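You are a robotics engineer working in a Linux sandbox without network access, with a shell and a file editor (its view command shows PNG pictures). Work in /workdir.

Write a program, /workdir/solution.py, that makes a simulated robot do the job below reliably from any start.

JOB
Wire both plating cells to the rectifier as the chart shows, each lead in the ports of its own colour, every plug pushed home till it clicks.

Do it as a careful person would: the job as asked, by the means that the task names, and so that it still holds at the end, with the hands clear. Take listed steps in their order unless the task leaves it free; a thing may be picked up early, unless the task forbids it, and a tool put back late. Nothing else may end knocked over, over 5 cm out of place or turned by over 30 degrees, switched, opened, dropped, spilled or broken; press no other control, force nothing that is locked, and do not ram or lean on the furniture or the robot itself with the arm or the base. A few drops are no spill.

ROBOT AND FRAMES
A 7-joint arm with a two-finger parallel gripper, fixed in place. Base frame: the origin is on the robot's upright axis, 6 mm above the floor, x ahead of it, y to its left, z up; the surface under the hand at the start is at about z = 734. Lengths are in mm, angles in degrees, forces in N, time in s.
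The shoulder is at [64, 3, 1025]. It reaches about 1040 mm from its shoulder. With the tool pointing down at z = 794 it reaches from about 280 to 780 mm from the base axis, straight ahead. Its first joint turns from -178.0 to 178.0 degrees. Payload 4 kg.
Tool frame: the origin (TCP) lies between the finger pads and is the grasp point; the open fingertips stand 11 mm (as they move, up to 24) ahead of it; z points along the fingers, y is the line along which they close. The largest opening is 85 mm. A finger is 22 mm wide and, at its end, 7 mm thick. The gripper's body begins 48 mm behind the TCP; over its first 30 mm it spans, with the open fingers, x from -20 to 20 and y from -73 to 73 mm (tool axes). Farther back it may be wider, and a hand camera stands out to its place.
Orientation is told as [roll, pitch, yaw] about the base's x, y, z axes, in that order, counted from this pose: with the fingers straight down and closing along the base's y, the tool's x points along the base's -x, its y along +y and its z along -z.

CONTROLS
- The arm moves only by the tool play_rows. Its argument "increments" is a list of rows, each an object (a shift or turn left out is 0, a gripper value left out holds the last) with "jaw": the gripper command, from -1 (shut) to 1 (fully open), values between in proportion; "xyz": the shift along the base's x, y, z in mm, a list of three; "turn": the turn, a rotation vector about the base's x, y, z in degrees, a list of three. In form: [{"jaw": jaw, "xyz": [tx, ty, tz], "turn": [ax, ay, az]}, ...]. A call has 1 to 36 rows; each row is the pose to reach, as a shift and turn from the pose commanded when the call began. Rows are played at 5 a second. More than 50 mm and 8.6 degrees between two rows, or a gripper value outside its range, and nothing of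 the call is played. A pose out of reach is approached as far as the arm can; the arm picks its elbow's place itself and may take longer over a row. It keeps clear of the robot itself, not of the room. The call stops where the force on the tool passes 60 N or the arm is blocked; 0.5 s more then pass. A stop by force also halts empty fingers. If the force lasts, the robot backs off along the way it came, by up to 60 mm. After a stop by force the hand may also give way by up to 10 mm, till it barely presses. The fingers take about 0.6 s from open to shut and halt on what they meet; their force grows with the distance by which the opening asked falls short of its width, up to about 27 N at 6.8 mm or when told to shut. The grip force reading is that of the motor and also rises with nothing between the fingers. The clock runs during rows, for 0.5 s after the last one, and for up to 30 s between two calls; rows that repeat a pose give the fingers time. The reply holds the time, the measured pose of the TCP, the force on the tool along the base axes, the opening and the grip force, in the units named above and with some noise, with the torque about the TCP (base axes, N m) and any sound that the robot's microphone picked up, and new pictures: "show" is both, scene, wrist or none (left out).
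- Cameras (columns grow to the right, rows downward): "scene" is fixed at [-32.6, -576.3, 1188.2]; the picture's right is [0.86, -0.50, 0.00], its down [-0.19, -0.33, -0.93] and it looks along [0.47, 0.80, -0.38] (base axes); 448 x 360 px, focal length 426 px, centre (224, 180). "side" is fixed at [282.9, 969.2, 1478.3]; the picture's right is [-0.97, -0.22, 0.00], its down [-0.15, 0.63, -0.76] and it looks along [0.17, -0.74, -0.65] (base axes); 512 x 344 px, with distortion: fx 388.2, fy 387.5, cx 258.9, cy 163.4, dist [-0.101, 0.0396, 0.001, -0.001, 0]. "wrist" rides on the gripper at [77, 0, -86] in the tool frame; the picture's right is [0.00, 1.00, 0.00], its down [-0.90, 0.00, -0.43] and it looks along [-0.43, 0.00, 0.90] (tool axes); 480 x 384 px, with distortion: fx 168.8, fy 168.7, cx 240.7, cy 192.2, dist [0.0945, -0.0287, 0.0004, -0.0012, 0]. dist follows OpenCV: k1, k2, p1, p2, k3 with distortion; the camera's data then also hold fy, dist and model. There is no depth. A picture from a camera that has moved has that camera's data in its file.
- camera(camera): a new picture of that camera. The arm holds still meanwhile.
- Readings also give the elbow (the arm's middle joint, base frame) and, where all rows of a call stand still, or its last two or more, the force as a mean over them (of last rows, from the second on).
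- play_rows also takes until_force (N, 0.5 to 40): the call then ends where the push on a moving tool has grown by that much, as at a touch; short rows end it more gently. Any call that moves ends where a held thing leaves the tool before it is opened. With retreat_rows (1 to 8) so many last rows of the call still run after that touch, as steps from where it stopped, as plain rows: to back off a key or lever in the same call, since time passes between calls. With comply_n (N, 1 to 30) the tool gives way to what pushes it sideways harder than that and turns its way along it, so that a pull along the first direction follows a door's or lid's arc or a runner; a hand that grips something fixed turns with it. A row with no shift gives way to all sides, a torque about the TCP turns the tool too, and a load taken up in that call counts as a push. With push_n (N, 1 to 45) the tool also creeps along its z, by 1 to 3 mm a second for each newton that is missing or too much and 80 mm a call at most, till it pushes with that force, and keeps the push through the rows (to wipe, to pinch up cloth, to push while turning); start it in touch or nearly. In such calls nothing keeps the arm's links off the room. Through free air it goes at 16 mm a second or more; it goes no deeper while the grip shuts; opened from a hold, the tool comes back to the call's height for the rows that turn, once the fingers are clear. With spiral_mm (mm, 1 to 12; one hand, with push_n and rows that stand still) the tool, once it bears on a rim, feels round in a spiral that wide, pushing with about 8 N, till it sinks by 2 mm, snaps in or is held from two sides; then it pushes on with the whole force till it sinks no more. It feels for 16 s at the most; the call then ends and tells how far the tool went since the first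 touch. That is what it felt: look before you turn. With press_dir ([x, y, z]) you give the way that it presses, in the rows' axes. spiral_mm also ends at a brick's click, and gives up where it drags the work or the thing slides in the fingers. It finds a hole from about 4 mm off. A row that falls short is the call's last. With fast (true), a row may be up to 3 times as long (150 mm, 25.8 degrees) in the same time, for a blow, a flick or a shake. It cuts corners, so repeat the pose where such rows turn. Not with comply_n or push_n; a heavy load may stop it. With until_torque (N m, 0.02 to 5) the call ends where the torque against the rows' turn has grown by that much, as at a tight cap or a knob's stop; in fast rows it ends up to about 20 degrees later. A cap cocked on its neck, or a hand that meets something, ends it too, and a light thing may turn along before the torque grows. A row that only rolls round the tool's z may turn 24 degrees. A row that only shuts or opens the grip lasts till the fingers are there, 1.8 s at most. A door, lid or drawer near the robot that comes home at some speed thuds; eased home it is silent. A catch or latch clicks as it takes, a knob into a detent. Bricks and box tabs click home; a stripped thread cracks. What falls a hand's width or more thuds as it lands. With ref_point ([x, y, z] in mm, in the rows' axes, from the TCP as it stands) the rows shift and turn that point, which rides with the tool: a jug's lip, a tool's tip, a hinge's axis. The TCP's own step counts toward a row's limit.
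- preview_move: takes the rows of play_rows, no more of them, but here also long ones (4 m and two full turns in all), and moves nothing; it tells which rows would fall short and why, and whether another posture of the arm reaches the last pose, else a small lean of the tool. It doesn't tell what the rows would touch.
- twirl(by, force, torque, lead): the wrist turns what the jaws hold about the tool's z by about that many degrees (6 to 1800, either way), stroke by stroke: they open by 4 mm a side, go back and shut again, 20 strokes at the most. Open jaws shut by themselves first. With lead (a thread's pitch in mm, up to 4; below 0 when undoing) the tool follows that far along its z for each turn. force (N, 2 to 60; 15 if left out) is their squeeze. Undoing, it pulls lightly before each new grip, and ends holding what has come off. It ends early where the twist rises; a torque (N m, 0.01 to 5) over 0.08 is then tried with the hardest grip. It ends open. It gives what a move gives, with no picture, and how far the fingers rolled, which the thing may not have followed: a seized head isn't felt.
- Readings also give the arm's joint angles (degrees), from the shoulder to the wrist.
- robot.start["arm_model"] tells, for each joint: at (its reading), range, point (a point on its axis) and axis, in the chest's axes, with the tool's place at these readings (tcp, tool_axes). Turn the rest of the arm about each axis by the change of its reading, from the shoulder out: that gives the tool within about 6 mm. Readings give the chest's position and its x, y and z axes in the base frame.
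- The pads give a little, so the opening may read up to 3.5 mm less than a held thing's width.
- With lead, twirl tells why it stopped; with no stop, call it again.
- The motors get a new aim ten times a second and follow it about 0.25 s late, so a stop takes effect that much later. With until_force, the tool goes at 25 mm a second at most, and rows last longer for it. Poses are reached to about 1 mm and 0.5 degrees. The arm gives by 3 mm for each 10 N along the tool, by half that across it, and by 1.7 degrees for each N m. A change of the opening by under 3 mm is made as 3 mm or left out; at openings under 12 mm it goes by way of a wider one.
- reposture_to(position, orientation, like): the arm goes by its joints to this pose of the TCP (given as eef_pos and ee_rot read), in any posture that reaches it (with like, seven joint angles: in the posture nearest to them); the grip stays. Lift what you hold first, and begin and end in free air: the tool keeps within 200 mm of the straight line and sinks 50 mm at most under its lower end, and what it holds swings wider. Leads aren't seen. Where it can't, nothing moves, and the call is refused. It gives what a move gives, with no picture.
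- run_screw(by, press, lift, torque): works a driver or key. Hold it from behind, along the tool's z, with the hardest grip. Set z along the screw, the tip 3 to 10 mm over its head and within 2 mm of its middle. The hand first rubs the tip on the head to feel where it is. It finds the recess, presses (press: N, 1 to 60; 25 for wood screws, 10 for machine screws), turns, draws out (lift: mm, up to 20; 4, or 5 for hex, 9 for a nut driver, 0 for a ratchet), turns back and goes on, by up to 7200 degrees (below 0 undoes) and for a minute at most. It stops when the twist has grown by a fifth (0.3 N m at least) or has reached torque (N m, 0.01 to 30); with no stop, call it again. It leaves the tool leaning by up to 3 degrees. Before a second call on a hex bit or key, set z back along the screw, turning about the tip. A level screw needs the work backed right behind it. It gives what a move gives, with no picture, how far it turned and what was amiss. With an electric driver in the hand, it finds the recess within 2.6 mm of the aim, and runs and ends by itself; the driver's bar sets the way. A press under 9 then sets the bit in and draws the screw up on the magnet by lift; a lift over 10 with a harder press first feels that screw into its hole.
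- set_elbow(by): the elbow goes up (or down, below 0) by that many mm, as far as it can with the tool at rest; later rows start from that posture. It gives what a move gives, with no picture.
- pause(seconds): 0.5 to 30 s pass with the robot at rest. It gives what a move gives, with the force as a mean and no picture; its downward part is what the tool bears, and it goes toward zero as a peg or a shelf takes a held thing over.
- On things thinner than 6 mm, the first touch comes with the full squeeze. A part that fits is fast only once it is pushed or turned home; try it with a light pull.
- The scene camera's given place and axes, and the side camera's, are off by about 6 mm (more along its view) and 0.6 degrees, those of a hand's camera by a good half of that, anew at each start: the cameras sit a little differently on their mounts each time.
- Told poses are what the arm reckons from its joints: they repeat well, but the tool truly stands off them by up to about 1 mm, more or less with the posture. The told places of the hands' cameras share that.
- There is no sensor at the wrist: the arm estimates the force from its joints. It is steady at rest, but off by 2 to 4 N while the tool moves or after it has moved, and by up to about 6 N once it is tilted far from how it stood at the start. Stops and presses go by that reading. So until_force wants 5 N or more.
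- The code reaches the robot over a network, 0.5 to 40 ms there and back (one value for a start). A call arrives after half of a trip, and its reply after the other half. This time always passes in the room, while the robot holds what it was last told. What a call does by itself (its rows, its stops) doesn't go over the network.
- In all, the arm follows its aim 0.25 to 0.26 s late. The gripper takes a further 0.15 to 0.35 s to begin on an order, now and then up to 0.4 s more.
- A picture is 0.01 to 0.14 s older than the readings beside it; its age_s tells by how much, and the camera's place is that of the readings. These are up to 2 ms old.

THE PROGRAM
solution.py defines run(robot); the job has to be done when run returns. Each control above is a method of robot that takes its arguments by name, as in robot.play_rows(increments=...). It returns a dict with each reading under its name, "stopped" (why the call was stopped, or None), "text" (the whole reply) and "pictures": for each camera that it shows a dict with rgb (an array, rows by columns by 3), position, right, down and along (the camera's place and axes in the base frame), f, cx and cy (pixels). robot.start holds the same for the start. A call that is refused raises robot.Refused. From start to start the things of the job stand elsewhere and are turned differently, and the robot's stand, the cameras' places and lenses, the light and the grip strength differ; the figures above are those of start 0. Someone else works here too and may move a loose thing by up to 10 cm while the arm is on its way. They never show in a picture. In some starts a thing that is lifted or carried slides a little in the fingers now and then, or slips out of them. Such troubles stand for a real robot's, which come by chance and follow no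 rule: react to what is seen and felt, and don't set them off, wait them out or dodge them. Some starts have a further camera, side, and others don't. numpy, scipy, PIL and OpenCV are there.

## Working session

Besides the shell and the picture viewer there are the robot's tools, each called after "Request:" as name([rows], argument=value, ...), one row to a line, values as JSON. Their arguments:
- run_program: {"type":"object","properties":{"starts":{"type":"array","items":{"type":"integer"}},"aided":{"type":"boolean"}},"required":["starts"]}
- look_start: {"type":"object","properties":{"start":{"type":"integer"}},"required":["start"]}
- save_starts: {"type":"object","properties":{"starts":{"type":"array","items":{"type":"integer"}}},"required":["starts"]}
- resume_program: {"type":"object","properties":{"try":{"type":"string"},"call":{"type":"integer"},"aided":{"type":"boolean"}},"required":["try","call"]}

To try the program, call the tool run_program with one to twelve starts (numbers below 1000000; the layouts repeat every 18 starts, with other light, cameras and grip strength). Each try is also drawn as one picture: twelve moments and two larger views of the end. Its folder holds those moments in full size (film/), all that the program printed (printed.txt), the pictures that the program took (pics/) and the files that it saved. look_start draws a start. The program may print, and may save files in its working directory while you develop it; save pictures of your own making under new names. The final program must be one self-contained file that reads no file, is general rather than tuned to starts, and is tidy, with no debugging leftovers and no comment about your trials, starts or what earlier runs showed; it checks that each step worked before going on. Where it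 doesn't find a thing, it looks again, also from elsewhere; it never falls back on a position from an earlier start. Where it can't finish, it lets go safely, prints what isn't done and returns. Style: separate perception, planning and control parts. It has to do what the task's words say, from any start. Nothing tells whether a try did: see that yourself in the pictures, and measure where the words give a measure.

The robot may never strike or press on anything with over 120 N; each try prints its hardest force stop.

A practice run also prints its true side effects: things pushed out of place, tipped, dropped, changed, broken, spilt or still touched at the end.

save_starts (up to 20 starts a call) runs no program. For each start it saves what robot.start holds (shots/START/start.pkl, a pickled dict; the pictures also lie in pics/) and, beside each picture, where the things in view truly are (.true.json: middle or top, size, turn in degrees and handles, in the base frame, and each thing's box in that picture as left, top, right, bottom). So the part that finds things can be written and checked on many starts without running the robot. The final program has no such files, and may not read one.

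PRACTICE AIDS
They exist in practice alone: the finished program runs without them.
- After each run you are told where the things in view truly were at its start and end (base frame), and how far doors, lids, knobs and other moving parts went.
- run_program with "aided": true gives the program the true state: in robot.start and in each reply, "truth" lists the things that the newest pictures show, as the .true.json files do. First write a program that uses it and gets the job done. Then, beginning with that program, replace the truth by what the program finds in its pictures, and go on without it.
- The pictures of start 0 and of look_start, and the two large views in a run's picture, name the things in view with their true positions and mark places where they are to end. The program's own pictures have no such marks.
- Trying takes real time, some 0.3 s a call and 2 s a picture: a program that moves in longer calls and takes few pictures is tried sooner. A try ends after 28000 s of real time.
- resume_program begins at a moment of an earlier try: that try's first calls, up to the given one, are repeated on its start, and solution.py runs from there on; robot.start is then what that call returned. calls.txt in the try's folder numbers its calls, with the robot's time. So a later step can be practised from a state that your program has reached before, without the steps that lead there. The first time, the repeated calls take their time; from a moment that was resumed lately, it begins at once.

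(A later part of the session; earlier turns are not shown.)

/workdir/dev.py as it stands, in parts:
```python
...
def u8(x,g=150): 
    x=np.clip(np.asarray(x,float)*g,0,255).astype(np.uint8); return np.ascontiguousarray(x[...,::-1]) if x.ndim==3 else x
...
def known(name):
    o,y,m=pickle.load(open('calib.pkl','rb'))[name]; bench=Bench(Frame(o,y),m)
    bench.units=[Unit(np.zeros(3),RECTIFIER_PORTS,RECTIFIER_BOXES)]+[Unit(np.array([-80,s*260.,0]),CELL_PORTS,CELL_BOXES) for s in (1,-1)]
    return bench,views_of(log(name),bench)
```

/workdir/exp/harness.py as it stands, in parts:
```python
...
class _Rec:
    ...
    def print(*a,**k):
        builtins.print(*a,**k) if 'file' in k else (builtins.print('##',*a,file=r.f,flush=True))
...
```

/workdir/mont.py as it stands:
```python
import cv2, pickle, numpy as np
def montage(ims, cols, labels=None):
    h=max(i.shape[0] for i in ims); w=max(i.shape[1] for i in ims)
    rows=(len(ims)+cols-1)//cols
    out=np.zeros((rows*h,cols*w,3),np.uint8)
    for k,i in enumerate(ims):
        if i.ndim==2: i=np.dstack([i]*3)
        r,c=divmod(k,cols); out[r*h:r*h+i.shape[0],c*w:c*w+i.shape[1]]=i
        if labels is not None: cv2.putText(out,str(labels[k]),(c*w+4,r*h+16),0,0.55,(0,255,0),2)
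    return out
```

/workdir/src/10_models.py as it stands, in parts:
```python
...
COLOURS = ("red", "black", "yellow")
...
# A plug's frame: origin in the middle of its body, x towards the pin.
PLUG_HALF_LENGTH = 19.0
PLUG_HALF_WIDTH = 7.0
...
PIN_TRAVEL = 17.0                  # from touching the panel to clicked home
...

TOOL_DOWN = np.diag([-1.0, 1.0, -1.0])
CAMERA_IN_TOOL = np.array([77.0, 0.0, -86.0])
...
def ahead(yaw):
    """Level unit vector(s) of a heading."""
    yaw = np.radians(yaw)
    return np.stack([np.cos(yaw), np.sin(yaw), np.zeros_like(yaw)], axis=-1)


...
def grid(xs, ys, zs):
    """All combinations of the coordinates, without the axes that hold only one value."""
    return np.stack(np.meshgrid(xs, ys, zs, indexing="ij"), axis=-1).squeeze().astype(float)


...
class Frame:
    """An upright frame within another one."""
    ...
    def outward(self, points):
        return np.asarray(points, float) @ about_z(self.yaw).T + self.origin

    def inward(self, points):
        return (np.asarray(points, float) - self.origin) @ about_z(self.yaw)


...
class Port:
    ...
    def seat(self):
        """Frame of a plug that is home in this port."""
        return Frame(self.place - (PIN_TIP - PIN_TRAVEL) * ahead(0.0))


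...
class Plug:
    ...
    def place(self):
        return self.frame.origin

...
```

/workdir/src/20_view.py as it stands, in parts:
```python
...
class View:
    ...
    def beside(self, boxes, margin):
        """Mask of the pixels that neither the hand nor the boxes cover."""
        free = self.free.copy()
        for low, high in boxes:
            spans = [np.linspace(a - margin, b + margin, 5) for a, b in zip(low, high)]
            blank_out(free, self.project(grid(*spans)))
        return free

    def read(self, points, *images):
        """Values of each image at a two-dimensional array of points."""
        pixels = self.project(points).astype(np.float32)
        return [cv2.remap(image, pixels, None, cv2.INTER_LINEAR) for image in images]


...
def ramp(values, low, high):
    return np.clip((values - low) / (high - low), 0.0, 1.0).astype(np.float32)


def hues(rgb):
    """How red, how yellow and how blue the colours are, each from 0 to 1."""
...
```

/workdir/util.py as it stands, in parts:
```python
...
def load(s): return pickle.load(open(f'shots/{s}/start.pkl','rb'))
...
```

View /workdir/v/a.png

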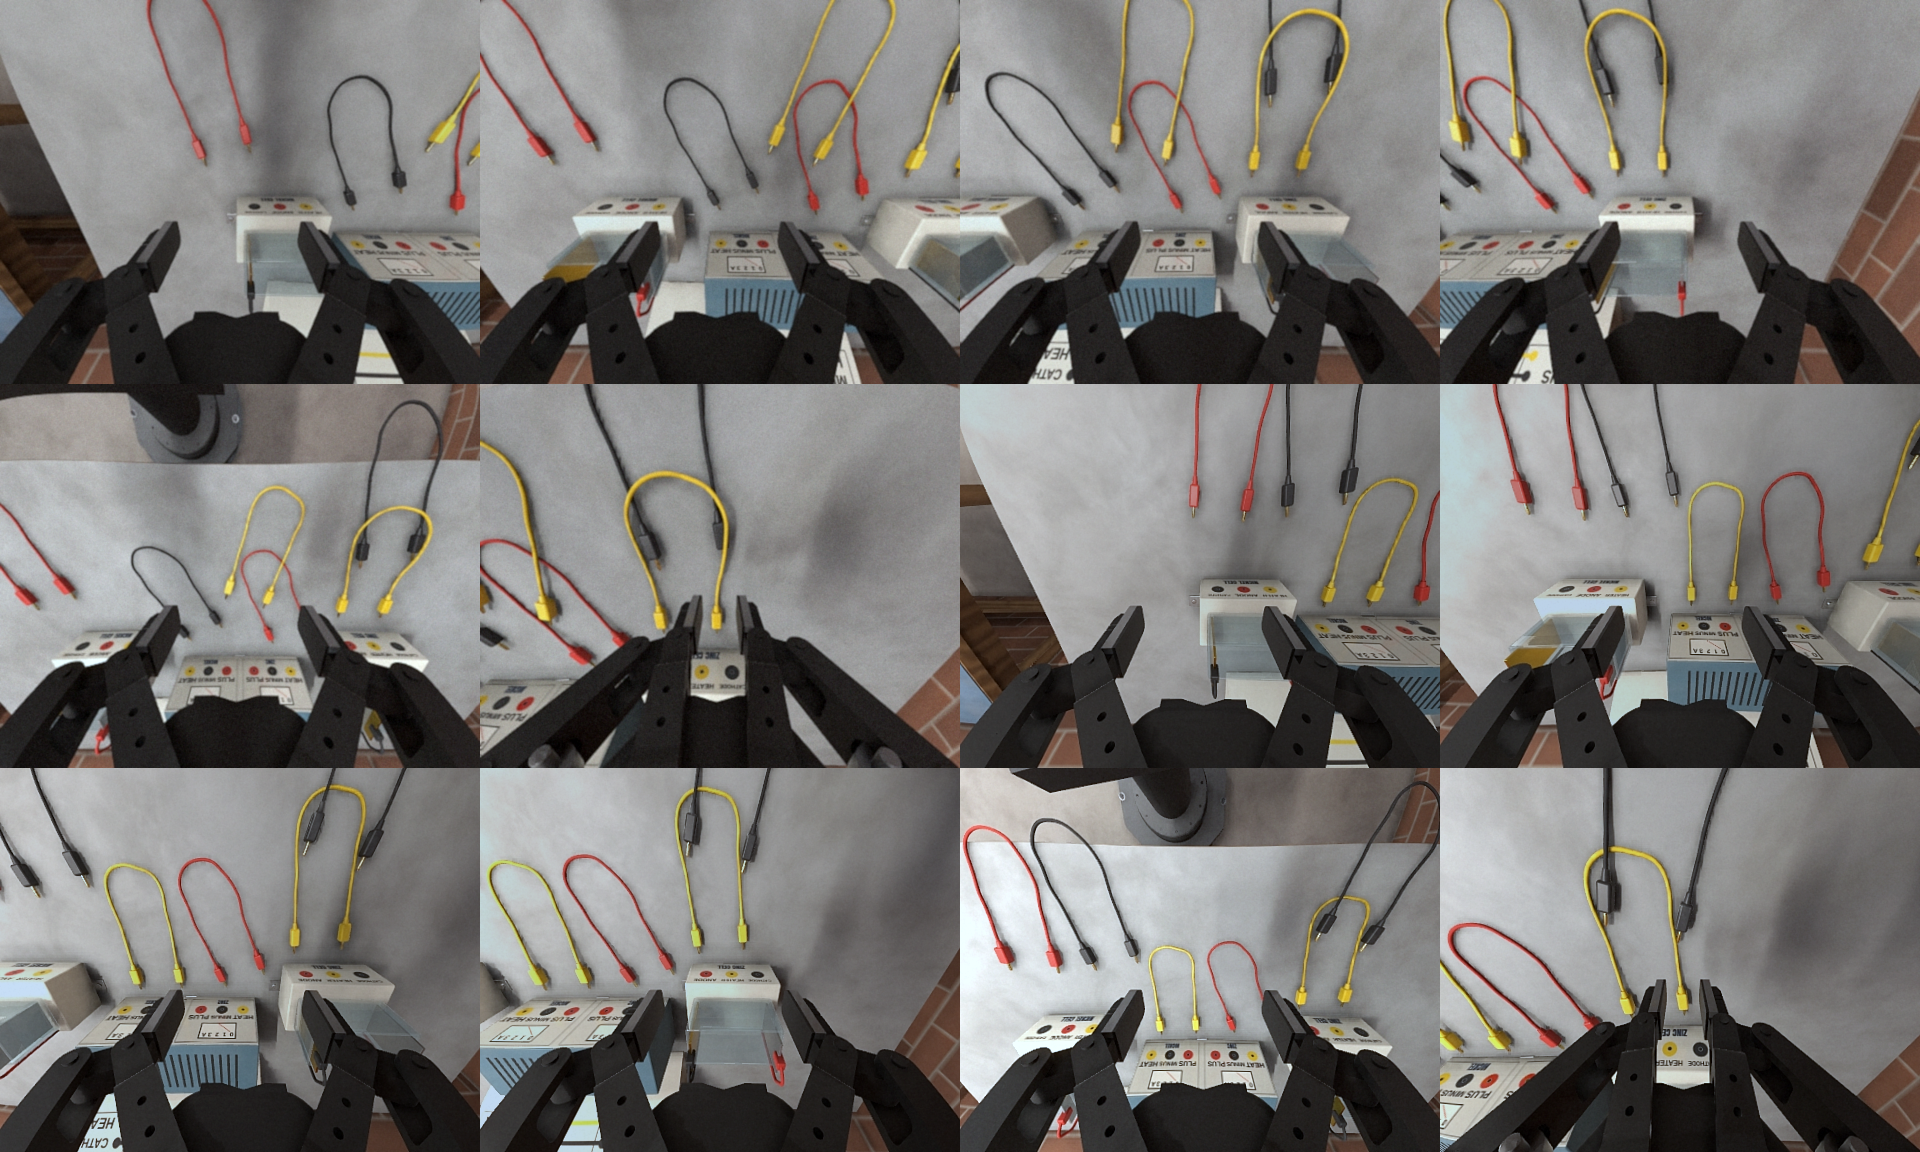

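```bash
cd /workdir && cat > t2.py <<'E'
from dev import *
acc={}
first=True
for name in ['006_start0']+[f'007_start{k}' for k in (1,2,3,6,8,9,10,11,13,16)]:
    bench,V=known(name)
    for v in V[13:-1]:
        for t in v.truth:
            if 'plug' not in t['name']: continue
            if first: print(t); first=False
print()
import glob
for s in range(18):
    T={}
    for f in glob.glob(f'shots/{s}/pics/*.true.json'):
        d=json.load(open(f)); 
        for t in (d if isinstance(d,list) else d['things']):
            if 'plug' in t['name']: T[(t['name'],tuple(t['centre']))]=t
    z=np.array([t['centre'][2] for t in T.values()])
    print(s,(z-np.median(z)).round(1),[ {k:v for k,v in t.items() if k not in('name','centre','size','box','yaw')} for t in T.values() if len(t)>5][:3])
E
python t2.py; ls runs/00[2-5]*/ runs/005_start0/pics
```

```text
{'name': 'black plug', 'centre': [370.0, 526.0, 741.0], 'size': [14.0, 14.0, 56.0], 'yaw': -80.0, 'tilt': 90, 'foot_top_z': [734.0, 748.0]}

0 [0. 0. 0. 0. 0. 0. 1. 0. 0. 0.] [{'tilt': 90, 'foot_top_z': [734.0, 748.0]}, {'tilt': 90, 'foot_top_z': [734.0, 749.0]}, {'tilt': 90, 'foot_top_z': [734.0, 748.0]}]
1 [0. 0. 0. 0. 0. 0. 0. 0. 0. 0.] [{'tilt': 90, 'foot_top_z': [743.0, 757.0]}, {'tilt': 90, 'foot_top_z': [743.0, 757.0]}, {'tilt': 89, 'foot_top_z': [743.0, 758.0]}]
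2 [0. 0. 0. 0. 0. 0. 0. 0. 0. 0.] [{'tilt': 90, 'foot_top_z': [736.0, 750.0]}, {'tilt': 90, 'foot_top_z': [736.0, 750.0]}, {'tilt': 90, 'foot_top_z': [736.0, 750.0]}]
3 [0. 0. 0. 0. 0. 0. 0. 0. 0. 0.] [{'tilt': 90, 'foot_top_z': [743.0, 757.0]}, {'tilt': 90, 'foot_top_z': [743.0, 757.0]}, {'tilt': 90, 'foot_top_z': [743.0, 757.0]}]
4 [0. 0. 0. 0. 0. 0. 0. 0. 0. 0.] [{'tilt': 90, 'foot_top_z': [733.0, 747.0]}, {'tilt': 90, 'foot_top_z': [733.0, 747.0]}, {'tilt': 90, 'foot_top_z': [733.0, 747.0]}]
5 [0. 0. 0. 0. 0. 0. 0. 0. 0. 0.] [{'tilt': 90, 'foot_top_z': [734.0, 748.0]}, {'tilt': 90, 'foot_top_z': [734.0, 748.0]}, {'tilt': 90, 'foot_top_z': [734.0, 748.0]}]
6 [0. 0. 0. 0. 0. 0. 0. 0. 0. 0.] [{'tilt': 90, 'foot_top_z': [730.0, 744.0]}, {'tilt': 90, 'foot_top_z': [730.0, 744.0]}, {'tilt': 90, 'foot_top_z': [730.0, 744.0]}]
7 [0. 0. 0. 0. 0. 0. 0. 0. 0. 0.] [{'tilt': 90, 'foot_top_z': [746.0, 760.0]}, {'tilt': 90, 'foot_top_z': [746.0, 760.0]}, {'tilt': 90, 'foot_top_z': [746.0, 760.0]}]
8 [0. 0. 0. 0. 0. 0. 0. 0. 0. 0.] [{'tilt': 90, 'foot_top_z': [733.0, 747.0]}, {'tilt': 90, 'foot_top_z': [733.0, 747.0]}, {'tilt': 90, 'foot_top_z': [733.0, 747.0]}]
9 [0. 0. 0. 0. 0. 0. 0. 0. 0. 0.] [{'tilt': 90, 'foot_top_z': [741.0, 755.0]}, {'tilt': 90, 'foot_top_z': [741.0, 755.0]}, {'tilt': 90, 'foot_top_z': [741.0, 755.0]}]
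10 [0. 0. 0. 0. 0. 0. 0. 0. 0. 0.] [{'tilt': 90, 'foot_top_z': [748.0, 762.0]}, {'tilt': 90, 'foot_top_z': [748.0, 762.0]}, {'tilt': 90, 'foot_top_z': [748.0, 762.0]}]
11 [0. 0. 0. 0. 0. 0. 0. 0. 0. 0.] [{'tilt': 90, 'foot_top_z': [736.0, 750.0]}, {'tilt': 90, 'foot_top_z': [736.0, 750.0]}, {'tilt': 90, 'foot_top_z': [736.0, 750.0]}]
12 [0. 0. 0. 0. 0. 0. 0. 0. 0. 0.] [{'tilt': 90, 'foot_top_z': [734.0, 748.0]}, {'tilt': 90, 'foot_top_z': [734.0, 748.0]}, {'tilt': 90, 'foot_top_z': [734.0, 748.0]}]
13 [0. 0. 0. 0. 0. 0. 0. 0. 0. 0.] [{'tilt': 90, 'foot_top_z': [735.0, 749.0]}, {'tilt': 90, 'foot_top_z': [735.0, 749.0]}, {'tilt': 90, 'foot_top_z': [735.0, 749.0]}]
14 [0. 0. 0. 0. 0. 0. 0. 0. 0. 0.] [{'tilt': 90, 'foot_top_z': [733.0, 747.0]}, {'tilt': 90, 'foot_top_z': [733.0, 747.0]}, {'tilt': 90, 'foot_top_z': [733.0, 747.0]}]
15 [0. 0. 0. 0. 0. 0. 0. 0. 0. 0.] [{'tilt': 90, 'foot_top_z': [747.0, 761.0]}, {'tilt': 90, 'foot_top_z': [747.0, 761.0]}, {'tilt': 89, 'foot_top_z': [747.0, 761.0]}]
16 [0. 0. 0. 0. 0. 1. 0. 0. 1. 0.] [{'tilt': 90, 'foot_top_z': [742.0, 756.0]}, {'tilt': 90, 'foot_top_z': [742.0, 756.0]}, {'tilt': 90, 'foot_top_z': [742.0, 756.0]}]
17 [0. 0. 0. 0. 0. 0. 0. 0. 0. 0.] [{'tilt': 90, 'foot_top_z': [739.0, 753.0]}, {'tilt': 90, 'foot_top_z': [739.0, 753.0]}, {'tilt': 90, 'foot_top_z': [739.0, 753.0]}]
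runs/002_start0/:
calls.txt
film
film.png
log.pkl
pics
printed.txt
solution.py

runs/003_start0/:
calls.txt
film
film.png
log.pkl
pics
printed.txt
solution.py

runs/004_start0/:
calls.txt
film
film.png
log.pkl
pics
printed.txt
solution.py

runs/005_start0/:
calls.txt
film
film.png
log.pkl
pics
printed.txt
solution.py

runs/005_start0/pics:
075_wrist.json
075_wrist.png
092_wrist.json
092_wrist.png
096_wrist.json
096_wrist.png
099_wrist.json
099_wrist.png
101_wrist.json
101_wrist.png
102_side.json
102_side.png
```

```bash
cd /workdir && cat > t2.py <<'E'
from dev import *
ims=[];labs=[]
for name in ['006_start0']+[f'007_start{k}' for k in (1,2,3,6,8,9,10,11,13,16)]:
    bench,V=known(name)
    best=[]
    for v in V[20:-1]:
        for t in v.truth:
            if 'plug' not in t['name']: continue
            c=bench.frame.inward(t['centre']); f=Frame(c,t['yaw']+90-bench.frame.yaw)
            rel=f.inward(v.place)
            best.append((np.hypot(rel[0],rel[1]),v,f,t['name']))
    best.sort(key=lambda b:b[0])
    seen=set()
    for d,v,f,n in best:
        if n in seen or d>130: continue
        seen.add(n)
        g=grid(np.arange(40,-60,-.25),np.arange(16,-16,-.25),[0.])
        im=u8(v.read(f.outward(g),v.rgb)[0])
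        for x in range(-50,40,10): cv2.line(im,(0,(40-x)*4),(8,(40-x)*4),(255,0,0) if x else (0,0,255))
        ims.append(im); labs.append('%d %d'%tuple(f.inward(v.place)[:2]))
cv2.imwrite('v/a.png',montage(ims[:28],14,labs))
E
python t2.py; python -c "
import cv2
from mont import montage
cv2.imwrite('/workdir/v/b.png',montage([cv2.resize(cv2.imread(f'/workdir/runs/005_start0/pics/{k}_wrist.png')[120:300,150:330],None,fx=3,fy=3,interpolation=cv2.INTER_CUBIC) for k in ('075','092','096','099','101')],3))"
```

```text
(no output)
```

View /workdir/v/a.png

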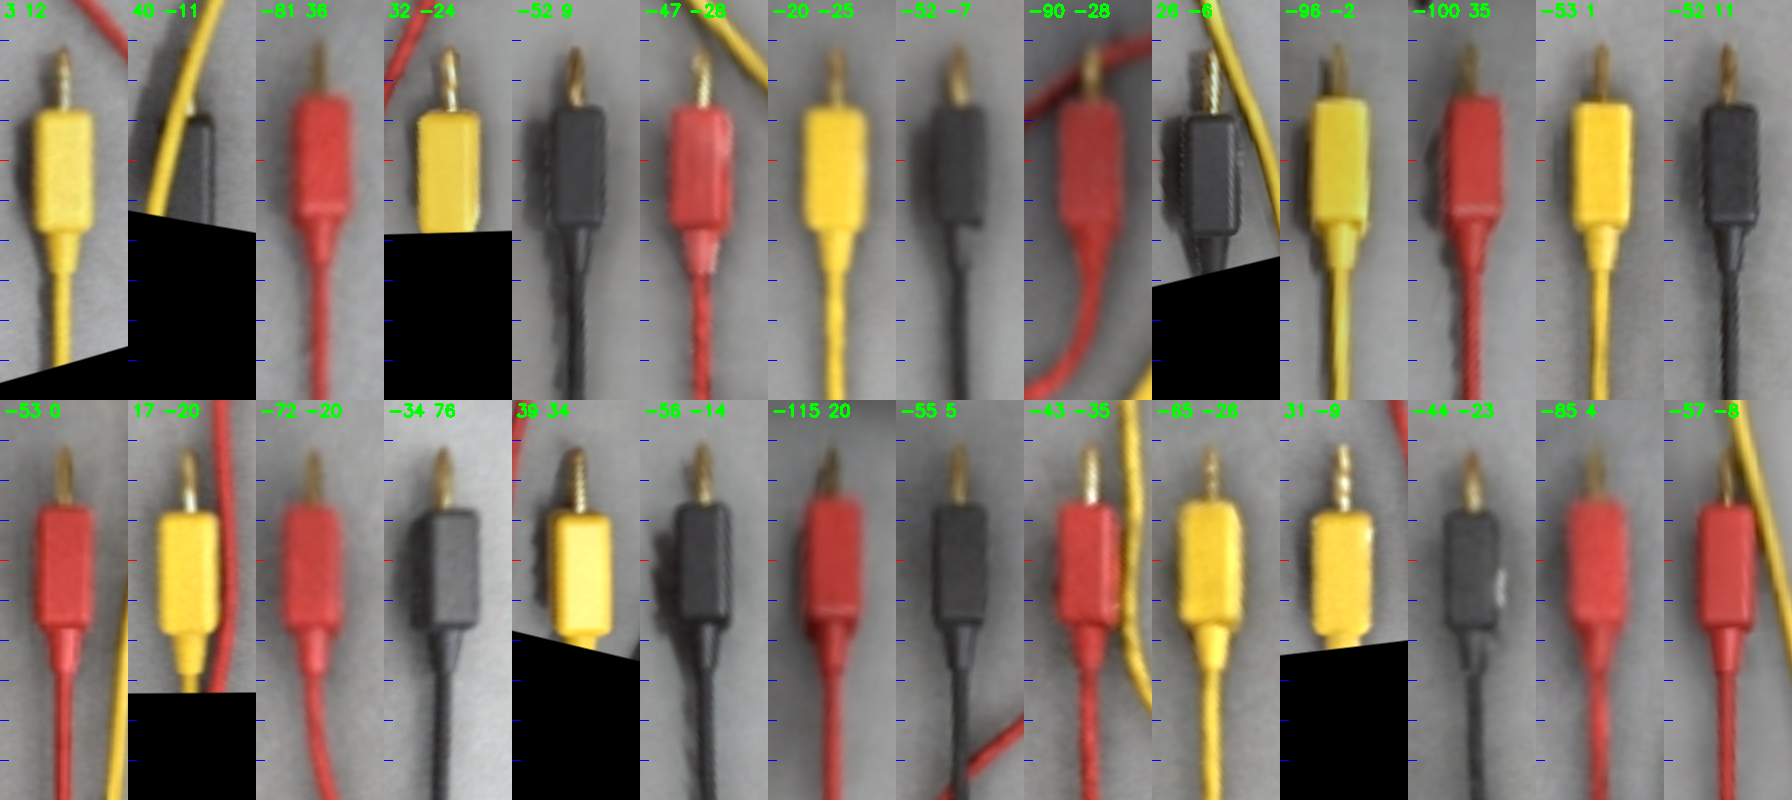

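View /workdir/v/b.png

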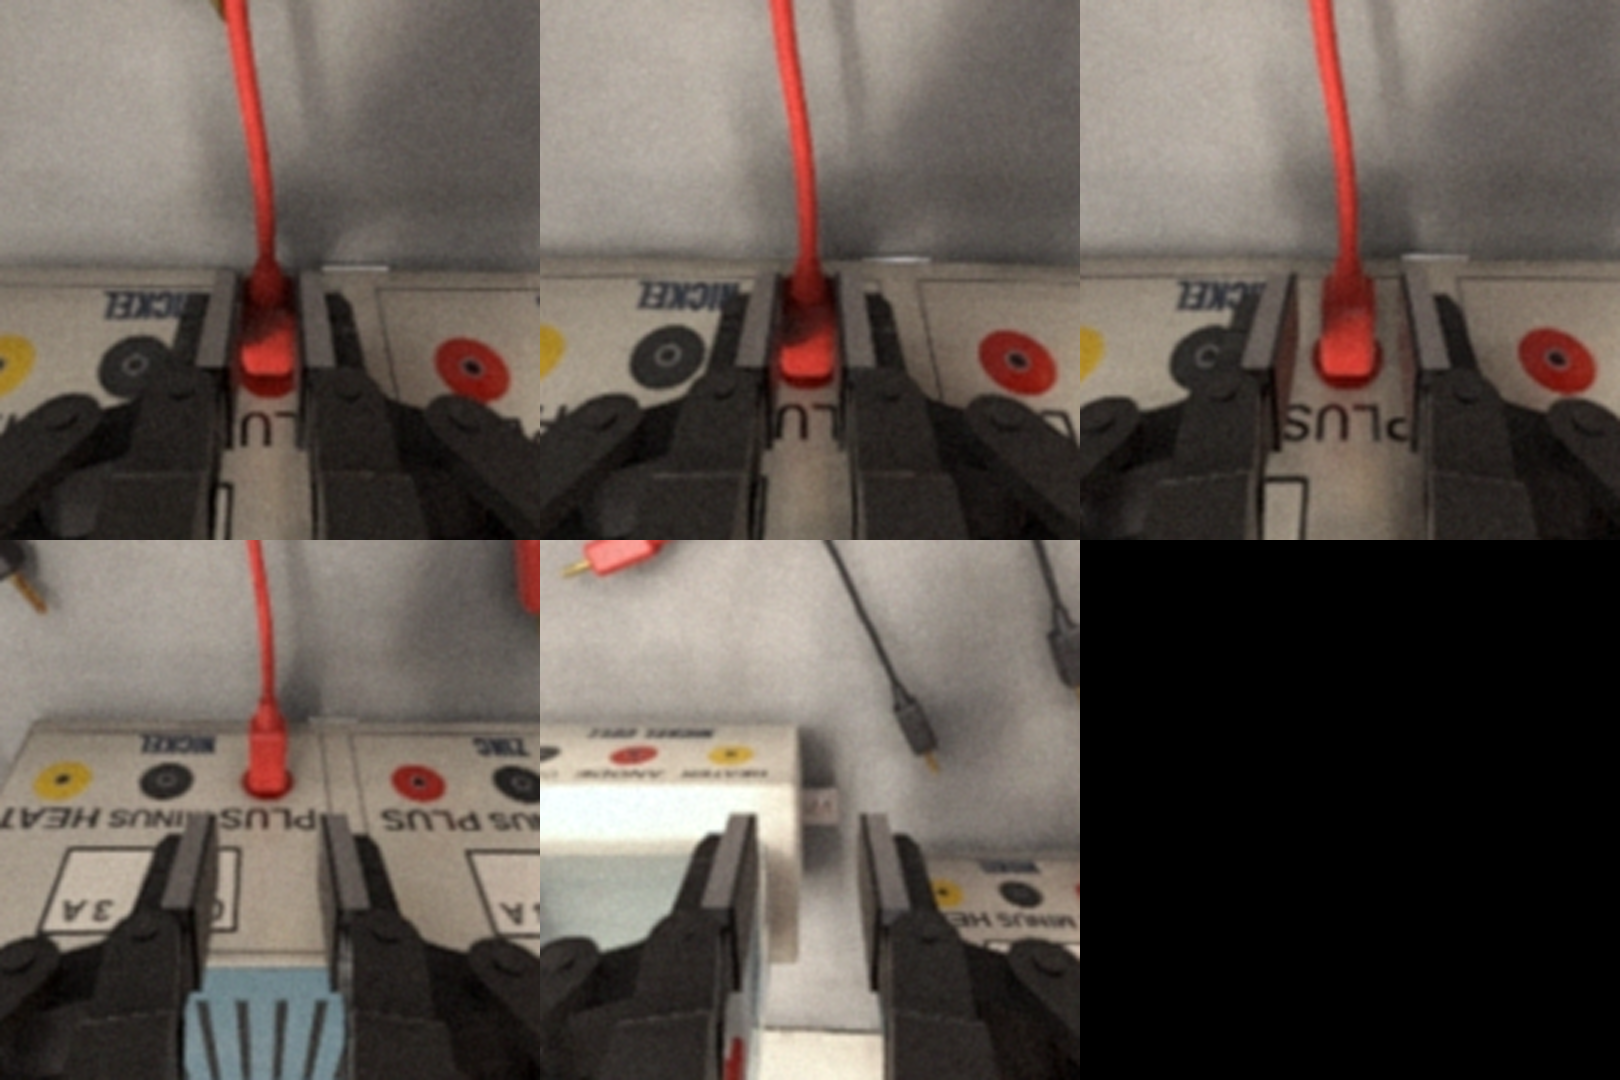

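```bash
cd /workdir && python - <<'E'
s=open('src/10_models.py').read()
a=s.index('PLUG_HALF_LENGTH = 19.0'); b=s.index('TOOL_DOWN =')
s=s[:a]+'''PLUG_HALF_LENGTH = 15.0
PLUG_HALF_WIDTH = 7.0
PIN_TIP = 31.0
PLUG_TAIL = -25.0                  # end of the sleeve, where the cord comes out
CORD_LENGTH = 380.0
CORD_RADIUS = 2.0

'''+s[b:]
s=s.replace("Frame(self.place - (PIN_TIP - PIN_TRAVEL) * ahead(0.0))","Frame(self.place - PLUG_HALF_LENGTH * ahead(0.0))")
open('src/10_models.py','w').write(s)
E
cat > src/40_leads.py <<'E'


# ---- The leads -----------------------------------------------------------------------

def lead_colours(view):
    """For each pixel, how much it looks like a lead of each of the COLOURS, from 0 to 1."""
    rgb = cv2.GaussianBlur(view.rgb, (0, 0), 0.5)
    red, yellow, _ = hues(rgb)
    size = 2 * int(18.0 * view.picture["f"] / view.place[2]) + 1
    light = rgb.max(axis=-1)
    ground = cv2.morphologyEx(cv2.GaussianBlur(light, (0, 0), 1.5), cv2.MORPH_CLOSE,
                              cv2.getStructuringElement(cv2.MORPH_ELLIPSE, (size, size)))
    grey = ramp((light - rgb.min(axis=-1)) / (light + 0.08), 0.32, 0.16)
    return np.dstack([red, ramp(light / (ground + 1e-3), 0.88, 0.6) * grey, yellow])


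class LeadMap:
    """The bench seen from above: where several views agree on a lead's colour, and at what height."""

    CELL = 2.0
    XS, YS = np.arange(-620.0, 100.0, CELL), np.arange(-620.0, 620.0, CELL)
    HEIGHTS = np.arange(-38.0, 63.0, 5.0)

    def __init__(self, views):
        self.views = views
        plane = grid(self.XS, self.YS, [0.0])
        flats = []
        for view in views:
            view.colours, view.seen = lead_colours(view), view.beside(view.bench.boxes, 3.0)
            colours, seen = view.read(plane, view.colours, view.seen)
            weight = seen * (view.place[2] / np.linalg.norm(plane - view.place, axis=-1)) ** 3
            flats.append((np.dstack([np.sqrt(colours), np.ones_like(seen)]) * weight[..., None]).astype(np.float32))
        layers = np.array([self._layer(flats, z) for z in self.HEIGHTS])
        layers[np.abs(self.HEIGHTS - 4.5) > 5.0] *= 0.85
        self.plugs = self._layer(flats, PLUG_HALF_WIDTH)
        self.cords, self.heights = layers.max(axis=0), self.HEIGHTS[layers.argmax(axis=0)]

    def _layer(self, flats, z):
        total = 0.0
        for view, flat in zip(self.views, flats):
            scale = 1.0 - z / view.place[2]
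            row, column = (1.0 - scale) * self._cells(view.place)
            total = total + cv2.warpAffine(flat, np.array([[scale, 0, column], [0, scale, row]]), flat.shape[1::-1])
        return (total[..., :3] / (total[..., 3:] + 0.03)) ** 2

    def _cells(self, points):
        return np.moveaxis((points[..., :2] - [self.XS[0], self.YS[0]]) / self.CELL, -1, 0)

    def read(self, layer, colour, points):
        return ndimage.map_coordinates(layer[..., COLOURS.index(colour)], self._cells(points), order=1)
E
cat > t2.py <<'E'
from dev import *
ims=[]
for name in ['006_start0']+[f'007_start{k}' for k in (1,2,3,6,8,9,10,11,13,16)]:
    bench,V=known(name); t=time.time()
    m=LeadMap(V[13:20]); print(time.time()-t)
    def show(e): return np.clip(255*(1-e[...,0:1]*[1,1,0]-e[...,1:2]*[1,1,1]-e[...,2:3]*[1,.3,.1]),0,255).astype(np.uint8)[::-1,::-1].copy()
    ims.append(show(m.cords))
cv2.imwrite('v/a.png',montage(ims,3))
E
python t2.py
```

```text
0.670656681060791
0.5716538429260254
0.6037750244140625
0.5633742809295654
0.5448596477508545
0.6111607551574707
0.5738728046417236
0.5763113498687744
0.633683443069458
0.5852963924407959
0.5769672393798828
```

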